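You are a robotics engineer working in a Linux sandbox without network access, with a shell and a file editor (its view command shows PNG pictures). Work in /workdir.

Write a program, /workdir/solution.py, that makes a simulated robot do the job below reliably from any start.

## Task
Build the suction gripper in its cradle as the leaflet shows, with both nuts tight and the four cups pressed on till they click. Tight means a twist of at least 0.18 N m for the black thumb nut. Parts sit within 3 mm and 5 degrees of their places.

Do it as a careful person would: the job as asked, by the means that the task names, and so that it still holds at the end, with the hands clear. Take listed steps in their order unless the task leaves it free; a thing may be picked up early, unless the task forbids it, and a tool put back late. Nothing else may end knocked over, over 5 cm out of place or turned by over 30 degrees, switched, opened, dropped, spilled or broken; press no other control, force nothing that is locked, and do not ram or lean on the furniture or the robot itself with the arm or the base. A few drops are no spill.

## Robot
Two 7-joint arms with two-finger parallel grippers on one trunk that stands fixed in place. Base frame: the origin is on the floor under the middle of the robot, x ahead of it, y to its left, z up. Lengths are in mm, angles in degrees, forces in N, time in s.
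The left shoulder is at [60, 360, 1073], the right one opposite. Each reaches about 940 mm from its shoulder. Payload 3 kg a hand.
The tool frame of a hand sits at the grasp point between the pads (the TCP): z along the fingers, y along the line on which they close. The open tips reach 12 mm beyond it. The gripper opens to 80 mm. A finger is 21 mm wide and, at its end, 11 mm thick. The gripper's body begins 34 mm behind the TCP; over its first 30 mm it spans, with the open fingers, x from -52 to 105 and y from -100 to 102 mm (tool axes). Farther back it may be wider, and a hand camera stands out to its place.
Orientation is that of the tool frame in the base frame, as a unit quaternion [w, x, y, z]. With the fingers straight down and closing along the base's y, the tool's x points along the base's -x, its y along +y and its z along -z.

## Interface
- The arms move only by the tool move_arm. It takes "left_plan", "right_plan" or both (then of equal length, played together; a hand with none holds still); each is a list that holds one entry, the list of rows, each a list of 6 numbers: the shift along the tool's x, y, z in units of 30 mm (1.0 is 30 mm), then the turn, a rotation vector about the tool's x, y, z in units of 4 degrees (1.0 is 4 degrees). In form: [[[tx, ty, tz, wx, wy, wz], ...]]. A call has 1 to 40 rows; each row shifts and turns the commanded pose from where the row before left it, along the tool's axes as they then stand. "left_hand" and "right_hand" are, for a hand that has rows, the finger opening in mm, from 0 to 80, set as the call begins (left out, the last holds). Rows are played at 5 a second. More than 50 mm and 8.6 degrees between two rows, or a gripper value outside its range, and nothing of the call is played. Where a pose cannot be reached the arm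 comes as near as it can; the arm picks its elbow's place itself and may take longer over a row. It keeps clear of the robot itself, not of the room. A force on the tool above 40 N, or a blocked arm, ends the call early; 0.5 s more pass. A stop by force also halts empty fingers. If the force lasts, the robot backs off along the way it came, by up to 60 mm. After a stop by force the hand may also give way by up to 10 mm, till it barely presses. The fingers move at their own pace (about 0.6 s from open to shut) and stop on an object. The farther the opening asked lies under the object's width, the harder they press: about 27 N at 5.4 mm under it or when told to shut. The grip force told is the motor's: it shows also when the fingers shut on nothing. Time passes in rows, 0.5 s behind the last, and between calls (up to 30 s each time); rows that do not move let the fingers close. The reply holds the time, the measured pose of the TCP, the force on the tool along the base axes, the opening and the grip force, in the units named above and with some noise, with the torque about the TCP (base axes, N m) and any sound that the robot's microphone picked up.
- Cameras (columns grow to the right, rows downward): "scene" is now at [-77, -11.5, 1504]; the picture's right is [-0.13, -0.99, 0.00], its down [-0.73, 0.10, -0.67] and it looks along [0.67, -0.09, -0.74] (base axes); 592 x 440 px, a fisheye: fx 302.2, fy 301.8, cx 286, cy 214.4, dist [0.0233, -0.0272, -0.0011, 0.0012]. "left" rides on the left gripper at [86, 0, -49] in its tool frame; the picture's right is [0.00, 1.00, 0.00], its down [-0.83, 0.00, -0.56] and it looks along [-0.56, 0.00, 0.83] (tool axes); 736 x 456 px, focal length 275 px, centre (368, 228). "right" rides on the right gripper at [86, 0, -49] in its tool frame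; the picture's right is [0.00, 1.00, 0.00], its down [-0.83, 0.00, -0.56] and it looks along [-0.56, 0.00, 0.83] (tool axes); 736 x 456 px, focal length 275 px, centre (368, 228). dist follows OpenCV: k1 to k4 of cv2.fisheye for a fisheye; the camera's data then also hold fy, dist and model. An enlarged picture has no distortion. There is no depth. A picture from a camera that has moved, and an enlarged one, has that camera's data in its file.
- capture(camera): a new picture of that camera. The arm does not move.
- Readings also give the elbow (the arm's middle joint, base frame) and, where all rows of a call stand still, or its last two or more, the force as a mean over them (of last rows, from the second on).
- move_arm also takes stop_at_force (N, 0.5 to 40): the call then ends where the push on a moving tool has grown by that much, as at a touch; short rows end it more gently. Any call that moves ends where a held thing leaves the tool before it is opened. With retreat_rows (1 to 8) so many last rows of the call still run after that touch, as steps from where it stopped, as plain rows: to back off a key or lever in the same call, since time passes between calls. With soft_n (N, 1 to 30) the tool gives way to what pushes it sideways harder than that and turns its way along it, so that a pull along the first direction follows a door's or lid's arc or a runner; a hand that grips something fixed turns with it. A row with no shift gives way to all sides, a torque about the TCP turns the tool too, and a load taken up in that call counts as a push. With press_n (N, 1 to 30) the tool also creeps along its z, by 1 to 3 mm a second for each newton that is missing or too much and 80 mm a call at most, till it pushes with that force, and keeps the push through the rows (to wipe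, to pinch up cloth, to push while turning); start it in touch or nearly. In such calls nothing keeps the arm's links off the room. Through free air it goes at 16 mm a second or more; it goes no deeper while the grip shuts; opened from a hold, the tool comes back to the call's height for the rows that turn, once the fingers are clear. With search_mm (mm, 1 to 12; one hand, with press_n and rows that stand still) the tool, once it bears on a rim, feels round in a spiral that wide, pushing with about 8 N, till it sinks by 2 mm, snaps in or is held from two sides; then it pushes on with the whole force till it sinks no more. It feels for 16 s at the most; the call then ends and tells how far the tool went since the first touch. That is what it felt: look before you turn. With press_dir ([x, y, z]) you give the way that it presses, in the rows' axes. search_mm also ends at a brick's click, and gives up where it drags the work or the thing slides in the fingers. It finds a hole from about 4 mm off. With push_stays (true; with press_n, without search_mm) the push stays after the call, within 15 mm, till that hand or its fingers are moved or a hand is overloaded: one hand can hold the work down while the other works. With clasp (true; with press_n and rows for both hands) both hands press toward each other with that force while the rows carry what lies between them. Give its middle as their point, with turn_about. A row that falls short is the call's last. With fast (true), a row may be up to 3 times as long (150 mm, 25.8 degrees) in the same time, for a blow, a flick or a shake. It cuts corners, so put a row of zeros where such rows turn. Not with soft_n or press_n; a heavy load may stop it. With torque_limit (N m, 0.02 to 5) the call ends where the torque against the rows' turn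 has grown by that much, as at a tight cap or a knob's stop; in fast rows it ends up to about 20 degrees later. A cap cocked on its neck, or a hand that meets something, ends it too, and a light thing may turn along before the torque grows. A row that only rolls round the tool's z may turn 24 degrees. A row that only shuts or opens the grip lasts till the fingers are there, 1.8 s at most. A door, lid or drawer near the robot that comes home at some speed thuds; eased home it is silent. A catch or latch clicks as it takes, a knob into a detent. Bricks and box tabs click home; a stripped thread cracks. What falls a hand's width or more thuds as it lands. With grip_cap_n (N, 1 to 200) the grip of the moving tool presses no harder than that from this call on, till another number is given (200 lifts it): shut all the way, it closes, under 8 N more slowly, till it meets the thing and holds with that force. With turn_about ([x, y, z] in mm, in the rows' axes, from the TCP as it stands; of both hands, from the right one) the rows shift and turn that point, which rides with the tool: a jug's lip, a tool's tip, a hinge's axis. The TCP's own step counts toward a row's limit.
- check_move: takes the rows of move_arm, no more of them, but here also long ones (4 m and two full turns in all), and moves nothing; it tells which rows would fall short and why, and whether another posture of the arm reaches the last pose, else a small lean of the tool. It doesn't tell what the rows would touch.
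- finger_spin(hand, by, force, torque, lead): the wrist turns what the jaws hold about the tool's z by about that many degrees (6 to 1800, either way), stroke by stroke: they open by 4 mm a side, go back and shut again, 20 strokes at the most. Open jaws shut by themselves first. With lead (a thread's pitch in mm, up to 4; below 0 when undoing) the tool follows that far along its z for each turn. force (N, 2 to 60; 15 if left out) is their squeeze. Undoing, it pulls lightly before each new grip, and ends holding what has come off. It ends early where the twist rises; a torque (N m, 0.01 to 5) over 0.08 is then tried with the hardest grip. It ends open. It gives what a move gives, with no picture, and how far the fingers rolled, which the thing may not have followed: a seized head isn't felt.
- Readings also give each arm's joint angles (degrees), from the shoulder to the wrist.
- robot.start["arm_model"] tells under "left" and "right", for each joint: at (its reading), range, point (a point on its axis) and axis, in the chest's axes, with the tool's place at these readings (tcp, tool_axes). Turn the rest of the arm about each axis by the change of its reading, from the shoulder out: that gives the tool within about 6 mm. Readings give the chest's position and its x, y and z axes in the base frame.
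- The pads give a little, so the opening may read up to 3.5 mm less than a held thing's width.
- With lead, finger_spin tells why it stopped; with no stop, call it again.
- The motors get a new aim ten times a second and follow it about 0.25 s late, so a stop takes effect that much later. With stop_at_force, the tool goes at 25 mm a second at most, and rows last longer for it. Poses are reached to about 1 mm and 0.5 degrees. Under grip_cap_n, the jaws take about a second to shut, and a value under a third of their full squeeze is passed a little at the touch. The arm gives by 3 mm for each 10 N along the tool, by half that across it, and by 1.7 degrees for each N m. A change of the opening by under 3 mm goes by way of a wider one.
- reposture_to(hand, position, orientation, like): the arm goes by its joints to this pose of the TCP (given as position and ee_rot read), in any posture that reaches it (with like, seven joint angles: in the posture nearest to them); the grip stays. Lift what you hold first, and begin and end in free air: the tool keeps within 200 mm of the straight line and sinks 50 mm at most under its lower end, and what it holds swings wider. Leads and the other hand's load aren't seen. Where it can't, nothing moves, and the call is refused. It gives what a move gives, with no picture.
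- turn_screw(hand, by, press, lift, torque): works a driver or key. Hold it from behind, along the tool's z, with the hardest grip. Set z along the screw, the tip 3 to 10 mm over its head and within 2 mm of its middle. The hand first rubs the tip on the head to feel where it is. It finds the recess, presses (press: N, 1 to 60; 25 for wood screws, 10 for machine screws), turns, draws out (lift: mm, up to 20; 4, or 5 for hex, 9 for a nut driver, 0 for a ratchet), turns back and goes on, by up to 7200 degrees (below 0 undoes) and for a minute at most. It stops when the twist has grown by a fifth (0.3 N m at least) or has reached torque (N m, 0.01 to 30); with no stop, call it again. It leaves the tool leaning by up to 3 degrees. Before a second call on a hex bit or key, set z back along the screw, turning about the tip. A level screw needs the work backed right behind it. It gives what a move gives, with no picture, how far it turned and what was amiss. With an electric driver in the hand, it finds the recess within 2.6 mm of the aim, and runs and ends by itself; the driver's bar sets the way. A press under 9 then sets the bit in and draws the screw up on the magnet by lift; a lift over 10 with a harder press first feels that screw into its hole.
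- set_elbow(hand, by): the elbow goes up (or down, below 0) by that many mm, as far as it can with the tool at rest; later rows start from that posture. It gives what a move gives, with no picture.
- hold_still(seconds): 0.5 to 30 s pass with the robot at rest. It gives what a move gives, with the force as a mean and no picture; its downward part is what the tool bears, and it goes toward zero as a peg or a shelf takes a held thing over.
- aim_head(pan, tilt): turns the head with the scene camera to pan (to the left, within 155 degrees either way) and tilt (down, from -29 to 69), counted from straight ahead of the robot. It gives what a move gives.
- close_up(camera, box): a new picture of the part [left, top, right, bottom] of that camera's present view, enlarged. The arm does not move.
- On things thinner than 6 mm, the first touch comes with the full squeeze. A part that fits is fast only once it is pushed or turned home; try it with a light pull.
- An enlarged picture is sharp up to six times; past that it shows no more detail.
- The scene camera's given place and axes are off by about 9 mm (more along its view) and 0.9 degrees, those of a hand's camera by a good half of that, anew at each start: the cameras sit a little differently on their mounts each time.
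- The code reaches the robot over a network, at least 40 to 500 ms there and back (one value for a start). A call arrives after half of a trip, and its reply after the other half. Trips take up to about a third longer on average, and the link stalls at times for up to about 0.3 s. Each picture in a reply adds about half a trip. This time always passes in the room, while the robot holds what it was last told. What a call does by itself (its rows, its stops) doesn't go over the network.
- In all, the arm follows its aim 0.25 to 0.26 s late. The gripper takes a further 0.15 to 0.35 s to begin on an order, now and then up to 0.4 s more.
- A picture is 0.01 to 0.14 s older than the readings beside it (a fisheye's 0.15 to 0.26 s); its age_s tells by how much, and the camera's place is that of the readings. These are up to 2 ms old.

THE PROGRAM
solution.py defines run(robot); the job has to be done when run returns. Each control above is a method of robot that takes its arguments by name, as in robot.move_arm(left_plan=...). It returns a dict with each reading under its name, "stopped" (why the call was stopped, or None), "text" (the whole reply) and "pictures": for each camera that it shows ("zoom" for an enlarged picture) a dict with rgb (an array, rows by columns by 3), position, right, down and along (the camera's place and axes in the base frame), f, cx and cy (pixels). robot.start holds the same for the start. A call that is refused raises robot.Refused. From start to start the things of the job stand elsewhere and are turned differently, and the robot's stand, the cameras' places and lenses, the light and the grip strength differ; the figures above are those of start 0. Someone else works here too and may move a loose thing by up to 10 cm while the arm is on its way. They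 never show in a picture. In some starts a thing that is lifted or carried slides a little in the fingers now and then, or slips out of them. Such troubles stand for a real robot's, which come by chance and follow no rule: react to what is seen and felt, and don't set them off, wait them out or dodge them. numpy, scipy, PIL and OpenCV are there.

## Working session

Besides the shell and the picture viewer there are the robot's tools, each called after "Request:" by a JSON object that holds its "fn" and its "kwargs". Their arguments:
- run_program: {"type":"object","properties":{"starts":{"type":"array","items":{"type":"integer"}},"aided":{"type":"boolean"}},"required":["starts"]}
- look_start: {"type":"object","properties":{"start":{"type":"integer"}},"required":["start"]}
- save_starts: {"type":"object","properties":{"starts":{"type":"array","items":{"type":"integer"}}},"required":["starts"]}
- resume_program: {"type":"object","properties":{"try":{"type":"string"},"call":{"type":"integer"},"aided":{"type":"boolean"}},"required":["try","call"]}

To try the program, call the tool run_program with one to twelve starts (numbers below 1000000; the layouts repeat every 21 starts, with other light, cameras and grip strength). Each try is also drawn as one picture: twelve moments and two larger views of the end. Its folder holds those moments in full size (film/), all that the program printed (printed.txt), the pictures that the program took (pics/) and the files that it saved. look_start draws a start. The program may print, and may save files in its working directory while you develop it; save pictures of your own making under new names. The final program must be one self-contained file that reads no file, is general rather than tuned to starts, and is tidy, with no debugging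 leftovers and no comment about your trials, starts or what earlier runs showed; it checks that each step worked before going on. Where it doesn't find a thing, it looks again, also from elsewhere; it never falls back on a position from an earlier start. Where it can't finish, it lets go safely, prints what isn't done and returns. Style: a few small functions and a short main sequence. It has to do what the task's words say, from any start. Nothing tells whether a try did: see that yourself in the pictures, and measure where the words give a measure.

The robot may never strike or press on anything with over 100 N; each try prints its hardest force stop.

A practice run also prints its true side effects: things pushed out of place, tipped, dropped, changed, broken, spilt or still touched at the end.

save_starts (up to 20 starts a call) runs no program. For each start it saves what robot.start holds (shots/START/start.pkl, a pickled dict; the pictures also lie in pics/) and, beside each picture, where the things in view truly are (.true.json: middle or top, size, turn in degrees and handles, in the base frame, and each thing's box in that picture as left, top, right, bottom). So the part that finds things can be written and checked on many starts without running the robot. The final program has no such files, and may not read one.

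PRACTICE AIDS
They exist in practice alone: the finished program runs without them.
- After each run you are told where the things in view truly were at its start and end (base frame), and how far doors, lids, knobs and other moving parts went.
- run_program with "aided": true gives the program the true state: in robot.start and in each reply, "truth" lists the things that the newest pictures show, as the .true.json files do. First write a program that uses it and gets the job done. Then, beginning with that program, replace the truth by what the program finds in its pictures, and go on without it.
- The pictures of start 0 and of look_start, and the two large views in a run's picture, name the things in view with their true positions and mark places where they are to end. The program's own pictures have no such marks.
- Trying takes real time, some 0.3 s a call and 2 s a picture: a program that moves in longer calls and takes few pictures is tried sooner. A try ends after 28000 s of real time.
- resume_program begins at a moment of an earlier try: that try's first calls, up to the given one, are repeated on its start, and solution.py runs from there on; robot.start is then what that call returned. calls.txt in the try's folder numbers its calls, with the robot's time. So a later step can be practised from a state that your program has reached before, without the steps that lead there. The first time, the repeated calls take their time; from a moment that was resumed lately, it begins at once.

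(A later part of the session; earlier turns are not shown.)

View /tmp/m154.png

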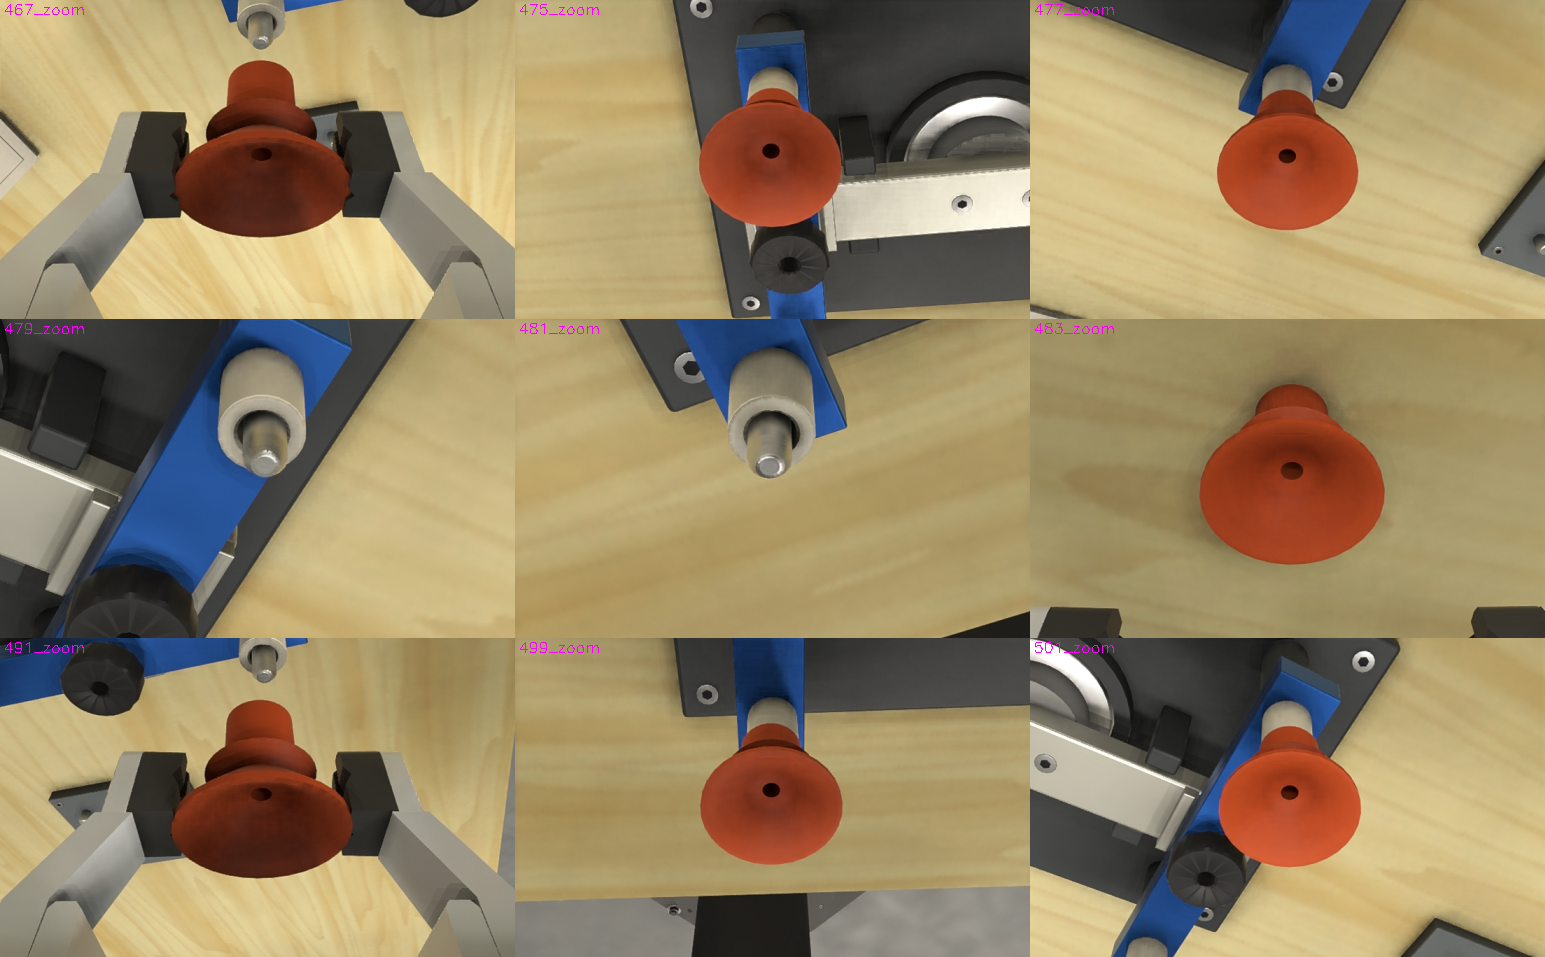

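```bash
cd /workdir; sed -n 1,400p solution.py
```

```text
"""Build the suction gripper in its cradle: bars, thumb nuts, sleeves, cups.

The hand cameras are calibrated on the cradle's screws. Parts are found by colour and
measured by fitting their outlines. Each one is taken with a grip that keeps the hand
clear of everything else, measured again in the fingers and felt onto its pin. A part
that lies over, or that no hand can bring to its place in one go, is first stood on bare
wood; one that lies out of reach is swept nearer with a bar.
"""
from collections import namedtuple
from itertools import islice, product

import cv2
import numpy as np
from scipy.linalg import block_diag
from scipy.ndimage import binary_opening, distance_transform_edt, maximum_filter
from scipy.optimize import least_squares
from scipy.sparse.csgraph import shortest_path
from scipy.spatial.transform import Rotation

TABLE = 740.0                       # height of the bench top
UP = np.array([0.0, 0.0, 1.0])
DOWN = np.diag([-1.0, 1.0, -1.0])   # fingers straight down, camera toward the robot


class Failed(Exception):
    """A step did not work, and may be tried again."""


class GaveUp(Exception):
    """The job can't be finished."""


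# ---------------------------------------------------------------- geometry

def rotation(vector):
    return Rotation.from_rotvec(vector, degrees=True).as_matrix()


def turn(axis, degrees):
    return rotation(np.multiply.outer(degrees, np.eye(3)["xyz".index(axis)]))


def unit(v):
    return v / np.maximum(np.linalg.norm(v, axis=-1, keepdims=True), 1e-9)


def swing(a, b):
    """The rotation vector of the shortest turn from the direction a to b."""
    axis = np.cross(a, b)
    return unit(axis) * np.degrees(np.arctan2(np.linalg.norm(axis), a @ b))


def bearing(v):
    return np.degrees(np.arctan2(v[..., 1], v[..., 0]))


def tilt(direction):
    return np.degrees(np.arccos(np.clip(direction[..., 2], -1, 1)))


def ramp(value, low, high):
    return np.clip((value - low) / (high - low), 0, 1)


def grid(*axes):
    return np.stack(np.meshgrid(*axes, indexing="ij"), -1).astype(float)


def slab(*ranges, spacing=7):
    """Points that fill a box."""
    return grid(*(np.linspace(a, b, int(np.ceil((b - a) / spacing)) + 1) for a, b in ranges)).reshape(-1, 3)


def column(x, y, radius, low, high):
    """The corners of an upright post."""
    a = np.linspace(0, 2 * np.pi, 12, endpoint=False)
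    return np.vstack([np.c_[x + radius * np.cos(a), y + radius * np.sin(a), z + 0 * a] for z in (low, high)])


def line(a, b, spacing):
    """Points along a line, and the stretch that each stands for."""
    count = int(np.linalg.norm(b - a) / spacing) + 1
    return a + np.outer((np.arange(count) + 0.5) / count, b - a), np.tile((b - a) / count, (count, 1))


class Pose(namedtuple("Pose", "p R")):
    """A place and axes, or a row of them; a @ b chains two poses."""

    def __matmul__(self, other):
        return Pose(self.p + (self.R @ other.p[..., None])[..., 0], self.R @ other.R)

    def inverse(self):
        return Pose(-self.R.T @ self.p, self.R.T)

    def apply(self, points):
        return np.asarray(points, float) @ self.R.T + self.p

    def spread(self, points):
        """The points, as they lie at each of a row of poses."""
        return points @ self.R.swapaxes(1, 2) + self.p[:, None]

    def pick(self, index):
        return Pose(self.p[index], self.R[index])

    def raised(self, by):
        return Pose(self.p + np.multiply.outer(by, UP), self.R)

    def way_to(self, other):
        """The shift and the rotation vector that lead to another pose, in base axes."""
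        turned = Rotation.from_matrix(other.R @ self.R.swapaxes(-1, -2)).as_rotvec(degrees=True)
        return np.concatenate([other.p - self.p, turned], -1)

    def moved(self, way):
        return Pose(self.p + way[:3], rotation(way[3:]) @ self.R)


def pose(x, y, z, yaw=0.0):
    return Pose(np.array([x, y, z], float), turn("z", yaw))


# ---------------------------------------------------------------- the parts

class Lathe:
    """A solid of revolution about z, from its outer and inner (radius, height) profiles."""

    def __init__(self, outer, inner, holes=(), x=0.0):
        self.outer, self.inner, self.centre = np.array(outer, float), np.array(inner, float), np.array([x, 0, 0])
        self.rings = [*outer, *holes]

    def contains(self, points):
        r, z = np.hypot(points[..., 0] - self.centre[0], points[..., 1]), points[..., 2]
        outer = np.interp(z, self.outer[:, 1], self.outer[:, 0], left=0, right=0)
        return (r < outer - 0.25) & (r > np.interp(z, self.inner[:, 1], self.inner[:, 0]) + 0.1)

    def edges(self, eye):
        """Points on the rings and on the outline of the walls, with the stretch that each stands for."""
        eye = eye - self.centre
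        for r, z in self.rings:
            a = np.linspace(0, 2 * np.pi, int(16 + 2 * r), endpoint=False)
            yield (np.c_[r * np.cos(a), r * np.sin(a), z + 0 * a] + self.centre,
                   np.c_[-np.sin(a), np.cos(a), 0 * a] * max(r * a[1], 1.5))
        for (r0, z0), (r1, z1) in zip(self.outer, self.outer[1:]):
            c = (r0 + (r1 - r0) / (z1 - z0) * (eye[2] - z0)) / (np.hypot(eye[0], eye[1]) + 1e-9)
            for a in np.arctan2(eye[1], eye[0]) + np.arccos(c) * np.array([-1, 1]) if abs(c) < 1 else ():
                ends = np.array([[r * np.cos(a), r * np.sin(a), z] for r, z in ((r0, z0), (r1, z1))])
                yield line(*(ends + self.centre), 1.5)


class Block:
    """A box that stands on the origin."""

    def __init__(self, *size):
        self.half = np.array(size) / 2

    def contains(self, points):
        return (np.abs(points - self.half * UP) < self.half - 0.2).all(-1)

    def edges(self, eye):
        corners = (grid(*[(-1, 1)] * 3).reshape(-1, 3) + UP) * self.half
        for i, k in product(range(8), (1, 2, 4)):
            if not i & k:
                yield line(corners[i], corners[i + k], 4)


class Shape:
    """A thing made of solids, with its origin in the middle of its underside."""

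    def __init__(self, pieces):
        self.pieces = pieces
        self.hulls = [np.vstack([points for points, _ in piece.edges(1e4 * UP)]) for piece in pieces]
        self.points = np.vstack(self.hulls)
        self.height = self.points[:, 2].max()
        self.middle = self.height / 2 * UP
        self.radius = np.linalg.norm(self.points - self.middle, axis=1).max()

    def crosses(self, points, rays, steps):
        """Whether the ray from each point passes through the thing, in its own axes."""
        sight = points[:, None] + rays[:, None] * steps[:, None]
        return np.any([piece.contains(sight).any(1) for piece in self.pieces], 0)

    def outline(self, where, view, pieces=None):
        """The edge points that the camera sees, the directions across them and their lengths."""
        eye = where.inverse().apply(view.camera.p)
        points, stretches = map(np.vstack, zip(*(e for piece in self.pieces[:pieces] for e in piece.edges(eye))))
        rays = unit(eye - points)
        across = np.cross(rays, stretches)
        length = np.linalg.norm(across, axis=1)
        seen = ~self.crosses(points, rays, np.geomspace(0.6, 40, 30)) & (length > 0.3)
        return where.apply(points[seen]), unit(across[seen]) @ where.R.T, length[seen]


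def stud(height):
    return Lathe([(3, 0), (3, height - 1), (2, height)], [(-1, 0)])


def stem(low, high, x=0.0):
    return Lathe([(4, low), (4, high - 2), (2.6, high)], [(-1, 0)], x=x)


Grip = namedtuple("Grip", "pose width")     # where the pads take a part, and how wide it is there


class Kind(Shape):
    """A kind of part.

    colour: a measure of red, green and blue, relative to the bench's, and the range in which it tells the part
    rests: the tilts at which it can lie; symmetry: the turn about its axis after which it is the same
    grips: the first is the one by which it goes onto its pin; lean: how far the fingers may lean then
    seats: its places in the cradle; pin: what stands above such a place
    """

    def __init__(self, name, pieces, colour, rests, symmetry, grips, lean, seats, pin):
        super().__init__(pieces)
        self.name, self.colour, self.rests, self.seats, self.pin = name, colour, rests, seats, Shape([pin])
        self.grips, self.width, self.lean = grips, grips[0].width, lean
        body = self.hulls[0][:, 2].max()
        self.ends = Grip(Pose(body / 2 * UP, turn("x", 90)), body)
        self.over = Pose(body * UP, DOWN)       # turns its body upside down in its place
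        self.spins = Pose(np.zeros(3), turn("z", np.arange(0, 360, symmetry)))

    def likeness(self, colours):
        """How much these colours, relative to the wood's, are the part's: 0 and 1 are the ends of the telling range."""
        measure, low, high = self.colour
        return (measure(*np.moveaxis(colours + 0.018, -1, 0)) - low) / (high - low)

    def fallen(self, R):
        """How far the part, turned by R, is from standing upright; a sleeve stands on either end."""
        angle = tilt(R[..., 2])
        return np.minimum(angle, 180 - angle) if self is SLEEVE else angle

    def upset(self, R):
        """The quarter turns that it takes to stand it up."""
        return np.digitize(self.fallen(R), (35, 125))

    def resting(self, R, x, y, floor):
        """The part turned by R, with its middle over x, y and its lowest point on the floor."""
        place = (np.array([x, y, 0]) - R @ self.middle) * (1, 1, 0)
        return Pose(place, R).raised(floor - (R[..., 2, :] @ self.points.T).min(-1))

    def released(self, where):
        """The pose in which it comes to rest on the bench when it is let go there."""
        axis = where.R[:, 2]
        rest = turn("z", bearing(axis)) @ turn("y", min(self.rests, key=lambda rest: abs(rest - tilt(axis)))) @ UP
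        return self.resting(rotation(swing(axis, rest)) @ where.R, *where.apply(self.middle)[:2], TABLE)


class Part:
    """A part of some kind, where it was seen and how well."""
    DOUBTFUL, SURE, MEASURED = 0.25, 0.5, 1.0

    def __init__(self, kind, where, score=SURE):
        self.kind, self.pose, self.score, self.handy = kind, where, score, False
        self.middle, self.points = where.apply(kind.middle), where.apply(kind.points)
        self.tilt, self.upset = kind.fallen(where.R), kind.upset(where.R)

    def covers(self, other):
        return np.linalg.norm((self.points - other.middle)[:, :2], axis=1).min() < 0.4 * other.kind.width + 3


# The cradle with the beam, from its middle on the bench.
PLATE = np.array([84.0, 115.0, 8.0])
SCREWS = np.array([(x, y, 8.9) for x in (-74.5, 74.5) for y in (-104.5, 104.5)] + [(0, -13, 44.6), (0, 13, 44.6)])
STUDS = [(0, -78), (0, 78)]
STEMS = [(x, y) for x in (-60, 60) for _, y in STUDS]
FIXTURES = ([slab((-15, 15), (-97, 97), (33, 49)), column(0, 0, 38, 8, 16), column(0, 0, 22, 8, 35)]
            + [column(x, y, 9, 8, 44) for x, y in STEMS] + [column(x, y, 4, 44, 64) for x, y in STUDS]
            + [slab((-24, 24), (y - 7, y + 7), (8, 42)) for y in (-47, 47)])
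AROUND = grid((-100, -60, 0, 60, 100), (-135, -78, 78, 135), [0]).reshape(-1, 3)
# The plates on which a part may stand: the cradle's, and the two with pegs that are screwed on beside it.
PLATES = [grid((x - a, x + a), (y - b, y + b), [PLATE[2]]).reshape(-1, 3)
          for x, y, a, b in ((0, 0, *PLATE[:2]), (80, 260, 50, 50), (70, -280, 60, 60))]
PEGS = [column(x + i * a, y + j * a, 3.5, 8, 17)
        for x, y, a in ((80, 260, 30), (70, -280, 38)) for i, j in product((-1, 1), repeat=2)]

BAR = Kind("cup bar",
           pieces=[Block(150, 22, 12), Lathe([(4, 11.9), (4, 12)], [(5, 0)]), stem(12, 40, -60), stem(12, 40, 60)],
           colour=(lambda r, g, b: np.log(b / r), 0.8, 1.15), rests=(0, 90, 104), symmetry=180,
           grips=[Grip(pose(0, 0, 15), 22), Grip(pose(60, 0, 30, -90), 8), Grip(pose(60, 0, 30, 90), 8),
                  Grip(Pose(np.array([37, 0, -1]), DOWN), 22)], lean=10,
           seats=[(*xy, 44) for xy in STUDS], pin=stud(19))
NUT = Kind("thumb nut",
           pieces=[Lathe([(7.5, 0), (7.5, 6.7), (13.5, 6.8), (13.1, 17)], [(3.3, 0)], [(3.3, 0), (3.3, 17)])],
           colour=(lambda r, g, b: -np.log(np.maximum(r, b * 0.7)), 0.55, 1.3), rests=(0, 45, 90, 180), symmetry=15,
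           grips=[Grip(pose(0, 0, 17), 27), Grip(Pose(2 * UP, DOWN), 27)], lean=0,
           seats=[(*xy, 56) for xy in STUDS], pin=stud(7))
SLEEVE = Kind("sleeve",
              pieces=[Lathe([(8, 0), (8, 18)], [(4.5, 0)], [(4.5, 0), (4.5, 18)])],
              colour=(lambda r, g, b: 0.45 - np.abs(np.log(b / r) - 0.45) + np.log(np.minimum(r / 0.7, 1)), 0.05, 0.25),
              rests=(0, 90, 180), symmetry=15,
              grips=[Grip(pose(0, 0, 15), 16), Grip(Pose(3 * UP, DOWN), 16)], lean=20,
              seats=[(*xy, 56) for xy in STEMS], pin=stem(0, 28))
CUP = Kind("cup",
           pieces=[Lathe([(9, 0), (9, 12.5), (13.5, 17), (10, 21.2), (19, 30.5), (19, 31.5)],
                         [(4, 0), (4, 10), (2.5, 22), (17, 31.5)], [(4, 0), (2.5, 22)])],
           colour=(lambda r, g, b: np.log(r / g), 0.35, 0.65), rests=(0, 70, 180), symmetry=15,
           grips=[Grip(pose(0, 0, 27), 38), Grip(Pose(9 * UP, DOWN), 27)], lean=20,
           seats=[(*xy, 74) for xy in STEMS], pin=stem(0, 10))
KINDS = (BAR, NUT, SLEEVE, CUP)     # in the leaflet's order
VIVID = (BAR, CUP)                  # nothing else on the bench has their colours

# ---------------------------------------------------------------- pictures

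def camera_pose(picture):
    axes = np.array([picture["right"], picture["down"], picture["along"]]).T
    return Pose(np.array(picture["position"]), Rotation.from_matrix(axes).as_matrix())


class View:
    """A picture, with its camera's pose corrected by the error of the mount."""

    def __init__(self, picture, given, mount):
        self.image = picture["rgb"].astype(np.float32)
        self.f, self.centre = picture["f"], np.array([picture["cx"], picture["cy"]]) - 0.5
        self.given, self.wood = given, None
        self.remount(mount)

    def remount(self, mount):
        self.camera = self.given @ Pose(mount[:3], rotation(mount[3:]))

    def pixels(self, points):
        q = self.camera.inverse().apply(points)
        return q[..., :2] / np.maximum(q[..., 2:], 1.0) * self.f + self.centre

    def sample(self, points):
        """The colours at a 2-D array of points in the room; nan where the picture tells nothing."""
        uv = self.pixels(points).astype(np.float32)
        return cv2.remap(self.image, uv[..., 0], uv[..., 1], cv2.INTER_LINEAR, borderValue=(np.nan,) * 3)

    def blank(self, points):
        """Leave out the part of the picture that these points span."""
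        hull = cv2.convexHull(np.rint(self.pixels(points)).astype(np.int32))
        cv2.fillConvexPoly(self.image, hull, (np.nan,) * 3)


def wood_pixels(view):
    r, g, b = view.image.transpose(2, 0, 1)
    return view.image[(g > 1.15 * b) & (r > 0.9 * g) & (r < 1.35 * g) & (g > 50)]


def top_view(view, middle, half, cell, z):
    """The picture laid onto a level plane: the plane's points and their colours."""
    steps = np.arange(-half, half + cell / 2, cell)
    points = grid(middle[0] + steps, middle[1] + steps, [z])[:, :, 0]
    return points, view.sample(points)


def find_cradle(view):
    """The cradle's rough pose, as a dark rectangle of its size amid wood; or None."""
    points, colours = top_view(view, (750, 0), 450, 4, TABLE + PLATE[2])
    dark = np.nan_to_num(ramp((colours / view.wood)[..., 0], 0.7, 0.45) - 0.5).astype(np.float32)
    spots = grid(*[np.arange(-170, 171, 4)] * 2, [0])[:, :, 0]
    best = (0.5, None)
    for yaw in range(-90, 90, 3):
        local = np.abs(spots @ turn("z", yaw))
        outside = (local - PLATE)[..., :2].max(-1)
        inner, outer = (outside < 0) & (local[..., 0] > 45), (outside > 0) & (outside < 25)
        match = cv2.filter2D(dark, -1, inner / inner.sum() - outer / outer.sum(), borderType=cv2.BORDER_CONSTANT)
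        if match.max() > best[0]:
            best = (match.max(), pose(*points.reshape(-1, 3)[match.argmax()][:2], TABLE, yaw))
    return best[1]


def screw_match(view, near, within):
    """Points around a place, and how much each looks like the dark socket of a screw."""
    points, colours = top_view(view, near, within + 3.2, 0.2, near[2])
    radius = np.linalg.norm(grid(*[np.arange(-16, 17) * 0.2] * 2), axis=-1)
    grey = np.nan_to_num(colours.mean(-1))
    match = cv2.matchTemplate(grey, ramp(radius, 1.4, 2).astype(np.float32), cv2.TM_CCOEFF_NORMED,
                              mask=(radius < 3.3).astype(np.float32))
    contrast = cv2.blur(grey, (25, 25)) - cv2.blur(grey, (9, 9))
    return points[16:-16, 16:-16], np.where(np.abs(match) <= 1, match, 0) * (contrast[16:-16, 16:-16] > 8)


def find_screws(view, cradle, within):
    """The number and pixel of each of the cradle's screws that the view shows."""
    maps = [screw_match(view, screw, within) for screw in cradle.apply(SCREWS)]
    votes = sum(maximum_filter(ramp(match, 0.6, 0.9), 41) for _, match in maps)
    i, j = np.unravel_index(cv2.blur(votes, (21, 21)).argmax(), votes.shape)
    window = np.s_[max(i - 30, 0):i + 31, max(j - 30, 0):j + 31]
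    for number, (points, match) in enumerate(maps):
        if match[window].max() > 0.8:
            weight = np.maximum(match[window] - match[window].max() + 0.05, 0)
            yield number, view.pixels(np.tensordot(weight, points[window], 2) / weight.sum())


def calibrate(views, rough):
    """The error of the camera's mount and the cradle's pose, from the screws in several views; None if too few show."""
    def unpack(x):
        for view in views:
            view.remount(x[:6])
        return rough @ pose(*x[6:])

    def errors(x):
        screws = unpack(x).apply(SCREWS)
        return np.concatenate([view.pixels(screws[i]) - pixel for view, i, pixel in seen] + [x / 30])

    x = np.zeros(10)
    for within in (45, 4):
        cradle = unpack(x)
        seen = [(view, *screw) for view in views for screw in find_screws(view, cradle, within)]
```

```bash
cd /workdir; sed -n 400,800p solution.py
```

```text
        seen = [(view, *screw) for view in views for screw in find_screws(view, cradle, within)]
        for scale in (10, 2, 0.5):
            x = least_squares(errors, x, loss="cauchy", f_scale=scale).x
    if (np.abs(errors(x)[:-10]).reshape(-1, 2).max(1) < 1.2).sum() < 3 * len(views):
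        return np.zeros(6), None
    return x[:6], unpack(x)


def edge_offsets(view, points, across, reach):
    """How far the nearest clear edge lies from each point, and how clear it is (0 to 1)."""
    pixel = np.linalg.norm(points[0] - view.camera.p) / view.f
    step = max(reach / 12, pixel / 2)
    width = int(np.ceil(max(0.2, pixel) / step))
    count = int(np.ceil(reach / step)) + 1
    offsets = np.arange(-count - width, count + width + 1) * step
    along = np.cross(across, unit(points - view.camera.p))
    lines = points[:, None] + across[:, None] * offsets[:, None]
    shade = np.log(np.mean([view.sample(lines + along[:, None] * s) for s in (-0.35, 0, 0.35)], 0) + 20)
    contrast = np.nan_to_num(np.linalg.norm(shade[:, 2 * width:] - shade[:, :-2 * width], axis=-1))
    before, peak, after = contrast[:, :-2], contrast[:, 1:-1], contrast[:, 2:]
    summit = np.clip((after - before) / (4 * peak - 2 * (before + after) + 1e-6), -0.5, 0.5)
    offsets = offsets[width + 1:-width - 1] + step * summit
    clear = np.tanh(peak / 0.2) * (peak >= before) * (peak > after)
    pick = np.arange(len(points)), (clear * np.exp(-(offsets / reach) ** 2)).argmax(1)
    return offsets[pick], clear[pick]


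def fit(kind, where, views, play, reaches=(3, 2, 1.2, 0.8, 0.6, 0.6)):
    """Move the part's outline onto the edges in the views; returns how well it fits, and the pose.

    play is how far the part may be from where it is thought: a 6 x 6 matrix whose
    columns are its shifts (mm) and turns about its middle (degrees), in base axes.
    """
    stiffness, moved = np.linalg.inv(play), np.zeros(6)
    for reach in reaches:
        middle, lines = where.apply(kind.middle), []
        for view in views:
            points, across, length = kind.outline(where, view)
            lines.append(np.c_[across, np.radians(np.cross(points - middle, across)), length,
                               np.c_[edge_offsets(view, points, across, reach)]])
        lines = np.vstack(lines)
        slope, (length, offset, clear), step = lines[:, :6], lines[:, 6:].T, np.zeros(6)
        for _ in range(4):
            weight = clear * np.sqrt(length / 2) / (1 + ((offset - slope @ step) / (0.3 * reach)) ** 2) / reach
            step = np.linalg.lstsq(np.vstack([slope * weight[:, None], stiffness]),
                                   np.r_[offset * weight, -stiffness @ moved], rcond=None)[0]
        moved += step
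        R = rotation(step[3:]) @ where.R
        where = Pose(middle + step[:3] - R @ kind.middle, R)
    return np.average(clear * np.exp(-((offset - slope @ step) / 0.5) ** 2), weights=length), where


def best_fit(kind, guesses, views, play):
    """The best fit from any of the guesses, where those that lie far from the first count a little less."""
    def merit(found):
        return found[0] - 0.015 * np.linalg.norm(np.linalg.solve(play, guesses[0].way_to(found[1])))

    rough = sorted((fit(kind, guess, views, play, (1.2,)) for guess in guesses), key=merit)
    return max((fit(kind, where, views, play, (1.2, 0.8, 0.6, 0.6)) for _, where in rough[-4:]), key=merit)


def search(kind, guesses, view, within):
    """Slide each guess across the picture; the three whose outlines meet the most edges."""
    middle = guesses[0].apply(kind.middle)
    ray = unit(middle - view.camera.p)
    axes = (rotation(swing(view.camera.R[:, 2], ray)) @ view.camera.R)[:, :2]
    cell, half = 0.5, int(2 * (kind.radius + within + 12))
    patch = view.sample(middle + grid(*[np.arange(-half, half + 1) * cell] * 2) @ axes.T)
    shade = cv2.GaussianBlur(np.log(patch + 20), (7, 7), 1.2)
    slopes = np.nan_to_num(np.stack(np.gradient(shade, axis=(0, 1)), -1))
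    slope = np.take_along_axis(slopes, (slopes ** 2).sum(-1).argmax(-1)[..., None, None], 2)[:, :, 0]
    slope = slope[..., 0] + 1j * slope[..., 1]
    field = np.exp(2j * np.angle(slope)) * np.tanh(np.abs(slope) / 0.04)
    shifts = grid(*[np.arange(-2 * within, 2 * within + 1, 2)] * 2).reshape(-1, 2).astype(int)
    ranked = []
    for guess in guesses:
        points, across, length = kind.outline(guess, view)
        rays = points - view.camera.p
        spots = (rays * ((middle - view.camera.p) @ ray / (rays @ ray))[:, None]) @ axes / cell + half
        spots = np.clip(np.rint(spots).astype(int) + shifts[:, None], 0, 2 * half)
        wanted = np.exp(-2j * np.angle(across @ axes @ [1, 1j]))
        match = (field[spots[..., 0], spots[..., 1]] * wanted).real @ length / length.sum()
        shift = axes @ shifts[match.argmax()] * cell
        ranked.append((match.max(), Pose(guess.p + shift - ray * shift[2] / ray[2], guess.R)))
    return [guess for _, guess in sorted(ranked, key=lambda r: -r[0])[:3]]


def stands_out(kind, where, view):
    """The share of the silhouette along which the inside has more of the part's colour than the outside."""
    points, across, length = kind.outline(where, view, pieces=1)
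    sides = points + across * np.array([1.3, -1.3])[:, None, None]
    rays = unit(view.camera.p - points) @ where.R
    inside = np.array([kind.crosses(where.inverse().apply(side), rays, np.arange(-30, 30.0)) for side in sides])
    like = kind.likeness(view.sample(sides) / view.wood)
    sign = inside[0] * 1 - inside[1]
    better = ramp(np.nan_to_num((like[0] - like[1]) * sign), 0, 0.2) * (np.where(inside[0], *like) > -0.5)
    return np.average(better, weights=length * np.abs(sign) + 1e-6)


def candidates(kind, view, middle, half):
    """Places on a point's level where the picture has a patch of the kind's colour, with the headings to try."""
    level = middle[2] + min(kind.hulls[0][:, 2].mean() + 2, 16)
    points, colours = top_view(view, middle, half + kind.radius + 20, 2, level)
    like = np.nan_to_num(ramp(kind.likeness(colours / view.wood), 0, 1)).astype(np.float32)
    if kind is BAR:
        count, labels = cv2.connectedComponents(cv2.dilate((like > 0.5).astype(np.uint8), np.ones((5, 5))))
        for label in range(1, count):
            blob = points[(labels == label) & (like > 0.5)]
            if len(blob) > 300:
                (x, y), (a, b), angle = cv2.minAreaRect(blob[:, :2].astype(np.float32))
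                yield (x, y), [angle + 90 * (a < b) + flip for flip in (0, 180)]
        return
    size = kind.width / 7
    blobs = cv2.GaussianBlur(like, None, size) - cv2.GaussianBlur(like, None, 2 * size)
    peaks = (blobs == maximum_filter(blobs, int(3 * size))) & (blobs > 0.06)
    peaks &= (np.abs(points - middle)[..., :2] <= half + 10).all(-1)
    for point in points[peaks][np.argsort(-blobs[peaks])[:10]]:
        yield point[:2], range(0, 360, 20)


RESTING = np.diag([10, 10, 4, 3, 3, 10.0])      # the play of a part that lies free,
PROPPED = np.diag([10, 10, 4, 10, 10, 10.0])    # and of one that leans on something


def identify(kind, view, place, headings, rests, play):
    """The part, tilted as one of the rests, that best explains the picture at a place."""
    guesses = [kind.resting(turn("z", heading) @ turn("x", rest), *place)
               for rest in rests for heading in (headings if rest % 180 else headings[:1])]
    fits = [fit(kind, guess, [view], play) for guess in search(kind, guesses, view, 12)]
    score, where = max(fits, key=lambda found: found[0])
    if kind is not BAR:
        score *= stands_out(kind, where, view)
    return Part(kind, where, score * (0.85 if rests[0] else 1))


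def find_parts(kind, view, middle, half, tilts, play=RESTING, least=Part.DOUBTFUL, enough=1.0):
    """The parts of that kind that the view shows around a point and on its level, trying groups of tilts in turn."""
    for place, headings in candidates(kind, view, middle, half):
        for rests in tilts:
            part = identify(kind, view, (*place, middle[2] + 2), headings, rests, play)
            if part.score >= least:
                yield part
            if part.score > enough:
                break


def distinct(parts):
    """The best of those findings of a kind that claim the same place; a glimpse on top of another kind is doubtful."""
    kept = []
    for part in sorted(parts, key=lambda part: (part.score < Part.MEASURED, part.kind not in VIVID, -part.score)):
        rivals = [other.kind for other in kept if part.covers(other) or other.covers(part)]
        if rivals and part.score < Part.MEASURED:
            part.score = min(part.score, Part.DOUBTFUL)
        if part.kind not in rivals:
            kept.append(part)
    return kept


# ---------------------------------------------------------------- the bench

class Bench:
    """What is known of the bench: the cradle, the bare wood, the parts, and where a hand has met something."""
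    CELL = 2
    SPOTS = grid(np.arange(300, 1200, CELL), np.arange(-800, 800, CELL), [TABLE])[:, :, 0]

    def __init__(self):
        self.cradle, self.loose, self.mounted, self.bumps = None, [], [], []
        self.bare = np.zeros(self.SPOTS.shape[:2], bool)

    def cells(self, points):
        index = np.rint((points - self.SPOTS[0, 0])[..., :2] / self.CELL).astype(int)
        return tuple(np.moveaxis(np.clip(index, 0, np.subtract(self.bare.shape, 1)), -1, 0))

    def note_wood(self, view):
        colours = cv2.blur(np.nan_to_num(view.sample(self.SPOTS)), (2, 2))
        r, g, b = np.moveaxis(colours / view.wood + 0.01, -1, 0)
        self.bare |= (np.abs(np.log(b / r)) < 0.15) & (np.abs(np.log(r / g)) < 0.07) & (r > 0.5)

    def forget(self, part):
        self.loose = [other for other in self.loose if other is not part]

    def to_do(self, kind):
        return len(kind.seats) - sum(part.kind is kind for part in self.mounted)

    def missing(self, kind):
        """Whether a part of that kind is neither mounted nor known to lie somewhere."""
        return sum(part.kind is kind and part.score >= Part.SURE for part in self.loose) < self.to_do(kind)

    def all_known(self):
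        """Whether every part is accounted for, with one in a hand."""
        known = sum(part.score >= Part.SURE for part in self.loose) + len(self.mounted)
        return known + 1 >= sum(len(kind.seats) for kind in KINDS)

    def hulls(self, parts):
        return ([self.cradle.apply(hull) for hull in FIXTURES]
                + [part.pose.apply(hull) for part in parts for hull in part.kind.hulls])

    def hide(self, view):
        """Leave what has been built out of a picture."""
        for hull in self.hulls(self.mounted):
            view.blank(hull)

    def within(self, point):
        """Whether a point is on the bench, and before or beside the leaflet."""
        x, y, _ = self.cradle.inverse().apply(point)
        return -195 < x < (255 if abs(y) < 225 else 335) and abs(y) < 640

    def sunk(self, points):
        """How deep these points dip into the bench or a plate."""
        local = self.cradle.inverse().apply(points)
        over = [((local > plate[0] + 3) & (local < plate[-1] - 3))[:, :2].all(1) for plate in PLATES]
        return (PLATE[2] * np.any(over, 0) - local[:, 2]).max()

    def ground(self, *but, ahead=None):
        """The height of all that stands on the bench; behind the parts, what isn't wood counts as a steep slope.

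        but: parts to leave out; ahead: a kind whose turn has come, so that the build has grown
        """
        heights = np.zeros(self.bare.shape, np.float32)
        if self.cradle is not None:
            behind = self.cradle.inverse().apply(self.SPOTS)[..., 0] > 245
            unknown = binary_opening(behind & ~self.bare, np.ones((9, 9)))      # thin streaks are the wood's grain
            heights += np.minimum(2 * self.CELL * distance_transform_edt(unknown), 280)
            coming = [Part(kind, self.cradle @ pose(*seat) @ pose(x, y, 2))
                      for kind in {NUT: KINDS[:1], SLEEVE: KINDS[:2], CUP: KINDS}.get(ahead, ())
                      for seat in kind.seats for x, y in product((-3, 3), repeat=2)]
            hulls = self.hulls(part for part in self.loose + self.mounted + coming if part not in but)
            for hull in sorted([*map(self.cradle.apply, PLATES + PEGS), *hulls], key=lambda hull: hull[:, 2].max()):
                corners = cv2.convexHull(np.column_stack(self.cells(hull)[::-1]).astype(np.int32))
                cv2.fillConvexPoly(heights, corners, float(hull[:, 2].max() - TABLE))
        return Ground(self, heights + TABLE)


class Ground:
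    """Heights on the bench, with all things widened by a small and by a generous margin."""

    def __init__(self, bench, heights):
        self.bench = bench
        self.maps = [cv2.dilate(heights, cv2.getStructuringElement(cv2.MORPH_ELLIPSE, (n, n))) for n in (3, 11)]
        self.room = bench.CELL * distance_transform_edt(bench.bare & (heights <= TABLE))

    def clearance(self, points):
        """How far each set of points stays above everything, for both margins."""
        cells = self.bench.cells(points)
        return [(points[..., 2] - heights[cells]).min(-1) for heights in self.maps]


# ---------------------------------------------------------------- the arms

PAD = np.array([10.5, 0, 12])       # half of a pad, in the tool's axes
FINGER = np.vstack([slab((-10.5, 10.5), (0, 11), (-12, 12)), slab((-10.5, 10.5), (5, 25), (-34, -27))])
# The skin of the gripper's body and of the camera.
HULL = np.vstack([slab(x, (-y, y), z, spacing=8) for x, y, z in (
    ((-25, 25), 103, (-34, -34)), ((-34, -34), 103, (-38, -38)), ((33, 33), 103, (-45, -45)),
    ((-44, -44), 85, (-46, -46)), ((-48, -48), 85, (-53, -53)), ((44, 44), 85, (-53, -53)),
    ((-51, -51), 85, (-100, -60)), ((51, 51), 85, (-100, -60)),
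    ((-53, -39), 17, (-55, -41)), ((70, 100), 17, (-48, -48)), ((108, 116), 17, (-74, -66)))]
    + [slab((-40, 40), (y, y), (-110, -46), spacing=8) for y in (-102, 102)])
DOME = 56 * (turn("z", np.arange(0, 360, 30))[:, None] @ turn("y", [30, 55, 80]) @ -UP).reshape(-1, 3)
OPEN = 80
GAP, TIGHT_GAP = 18, 9              # how much wider than a part the fingers open
STILL = [0.0] * 6


def fingers(opening):
    return [(FINGER + (0, opening / 2, 0)) * (1, side, 1) for side in (-1, 1)]


class Hand:
    """One arm with its gripper and camera."""
    STRETCH = 715.0                 # shoulder to wrist, nearly straight

    def __init__(self, robot, bench, name):
        self.robot, self.bench, self.name = robot, bench, name
        self.side = 1 if name == "left" else -1
        self.shoulder = np.array(robot.start["chest position"]) + robot.start["arm_model"][name]["point"][0]
        self.reply = robot.start
        self.aim = self.pose
        self.camera = self.pose.inverse() @ camera_pose(robot.start["pictures"][name])
        self.mount, self.cradle, self.woods = np.zeros(6), None, []
        self.load, self.parked, self.busy, self.clicked = None, False, False, False

    def reading(self, what):
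        return self.reply[f"{self.name}_{what}"]

    @property
    def pose(self):
        w, x, y, z = self.reading("ee_rot")
        return Pose(np.array(self.reading("position")), Rotation.from_quat([x, y, z, w]).as_matrix())

    def roll(self, p, R):
        """The tool's turn about the vertical, from the middle of the wrist's range."""
        yaw = np.degrees(np.arctan2(-R[..., 1, 0] - R[..., 0, 1], R[..., 1, 1] - R[..., 0, 0]))
        return (yaw - bearing(p - self.shoulder) + 45 * self.side + 180) % 360 - 180

    def slack(self, p, R):
        """How far the arm is from being stretched out at these tool poses."""
        z = R[..., 2]
        arm = p - 207 * z - self.shoulder
        along = (arm * z).sum(-1)
        across = np.linalg.norm(arm - along[..., None] * z, axis=-1)
        return self.STRETCH - np.hypot(along, across - 88)

    def wrist(self, tools):
        """Points under the wrist and the forearm, at each of a row of tool poses."""
        z = tools.R[..., 2]
        hinge = unit(np.cross(z, self.shoulder - tools.p))
        wrist = tools.p - 207 * z + 88 * np.cross(hinge, z)
        balls = [tools.p - 140 * z, tools.p - 200 * z, *(wrist + hinge * side for side in (-75, 0, 75)),
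                 wrist + 90 * unit(self.shoulder - wrist)]
        return np.hstack([ball[:, None] + DOME for ball in balls])

    def strain(self, tools):
        """How awkward each of a row of tool poses is for the arm; inf where it can't take it."""
        z, out = tools.R[..., 2], unit((tools.p - self.shoulder) * (1, 1, 0))
        outward, sideways = np.degrees(np.arcsin(np.clip((z * [out, np.cross(UP, out)]).sum(-1), -1, 1)))
        slack, roll, lean = self.slack(*tools), np.abs(self.roll(*tools)), tilt(-z)
        able = (slack > 0) & (lean < 46) & (roll + np.abs(sideways) < 155)
        able &= outward < np.maximum(5, 55 - 0.18 * slack)
        return np.where(able, lean + roll / 20 + 10 * ramp(slack, 25, 0) + 40 * ramp(slack, 6, 0), np.inf)

    def effort(self, tools, opening, ground, touch=0):
        """The strain, and more where the hand has little room or has met something before; inf where it has none.

        touch is how far the fingertips may be kept from their goal by something under them.
        """
        effort = self.strain(tools)
        able = effort < np.inf
        skin = np.vstack([np.vstack(fingers(opening)) - touch * UP, HULL])
        near, wide = ground.clearance(tools.pick(able).spread(skin))
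        room = (near > 1) & (ground.clearance(self.wrist(tools.pick(able)))[1] > 1)
        effort[able] += np.where(room, 12 * (wide < 1), np.inf)
        bumps = sum(ramp(np.linalg.norm(bump.way_to(tools) * (3, 3, 0.3, 2, 2, 1), axis=-1), 70, 25)
                    for bump in self.bench.bumps)
        return effort + np.where(bumps < 1.5, 60 * bumps, np.inf)

    def between(self, start, goal, step, via=()):
        """The poses on the way to a goal, which keep the wrist within its range."""
        ends = np.array([[*swing(-UP, q.R[:, 2]), self.roll(*q) + bearing(q.p - self.shoulder) - 45 * self.side]
                         for q in (start, goal)])
        places = np.array([start.p, *via, goal.p])
        far = np.r_[0, np.linalg.norm(np.diff(places, axis=0), axis=1).cumsum()]
        count = int(max(far[-1] / step, np.linalg.norm(ends[1] - ends[0]) / 7)) + 2
        turns = np.linspace(*ends, count)
        return Pose(np.column_stack([np.interp(np.linspace(0, far[-1], count), far, values) for values in places.T]),
                    rotation(turns[:, :3]) @ turn("z", turns[:, 3]) @ DOWN)

    def detour(self, start, goal):
        """The places by which a load gets to the goal with the least of its way over the cradle."""
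        around = self.cradle.apply(AROUND)
        places = np.vstack([start.p, goal.p, around[self.slack(around + 60 * UP, goal.R) > 5]])
        legs = self.cradle.inverse().apply(np.linspace(places[:, None], places[None], 25))
        cost = np.linalg.norm(legs[0] - legs[-1], axis=-1) * (1 + 8 * (np.abs(legs) < PLATE).all(-1).mean(0)) + 20
        onward = shortest_path(cost, indices=1, return_predecessors=True)[1]
        place = onward[0]
        while place != 1:
            yield places[place]
            place = onward[place]

    def ask(self, control, **arguments):
        try:
            return control(**arguments)
        except self.robot.Refused as refusal:
            raise Failed(f"the robot refused: {refusal}") from None

    def call(self, control, goal=None, **arguments):
        """Use a control of the robot; returns why it was stopped, or None.

        The joints stick a little, so only half of a small miss is taken as the error of the commanded pose.
        """
        self.reply, self.parked, self.busy = self.ask(control, **arguments), False, True
        self.aim = self.pose
        if goal and not self.reply["stopped"] and np.linalg.norm(goal.way_to(self.pose)) < 6:
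            self.aim = goal.moved(goal.way_to(self.pose) / 2)
        self.clicked |= "snap" in self.reply["text"]
        if self.load and (abs(self.reading("opening") - self.load.width) > 5 or "left the tool" in self.reply["text"]):
            kind, self.load = self.load.kind, None
            raise Failed(f"the {kind.name} has left the fingers")
        return self.reply["stopped"]

    def play(self, rows, opening=None, **options):
        if opening is not None:
            options[f"{self.name}_hand"] = float(opening)
        for first in range(0, len(rows), 40):
            if self.call(self.robot.move_arm, **{f"{self.name}_plan": [rows[first:first + 40]]}, **options):
                break
        return self.reply["stopped"]

    def rows(self, path, step):
        rows = []
        for start, goal in zip([self.aim, *path], path):
            way = self.between(start, goal, step)
            for i in range(len(way.p) - 1):
                row = way.pick(i).inverse() @ way.pick(i + 1)
                rows.append(np.r_[row.p / 30, Rotation.from_matrix(row.R).as_rotvec(degrees=True) / 4].tolist())
            rows += [STILL] * (step > 10)
        return rows + [STILL] * 2

    def move(self, *path, step=35, **options):
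        stopped = self.play(self.rows(path, step), goal=path[-1], **options)
        if stopped:
```

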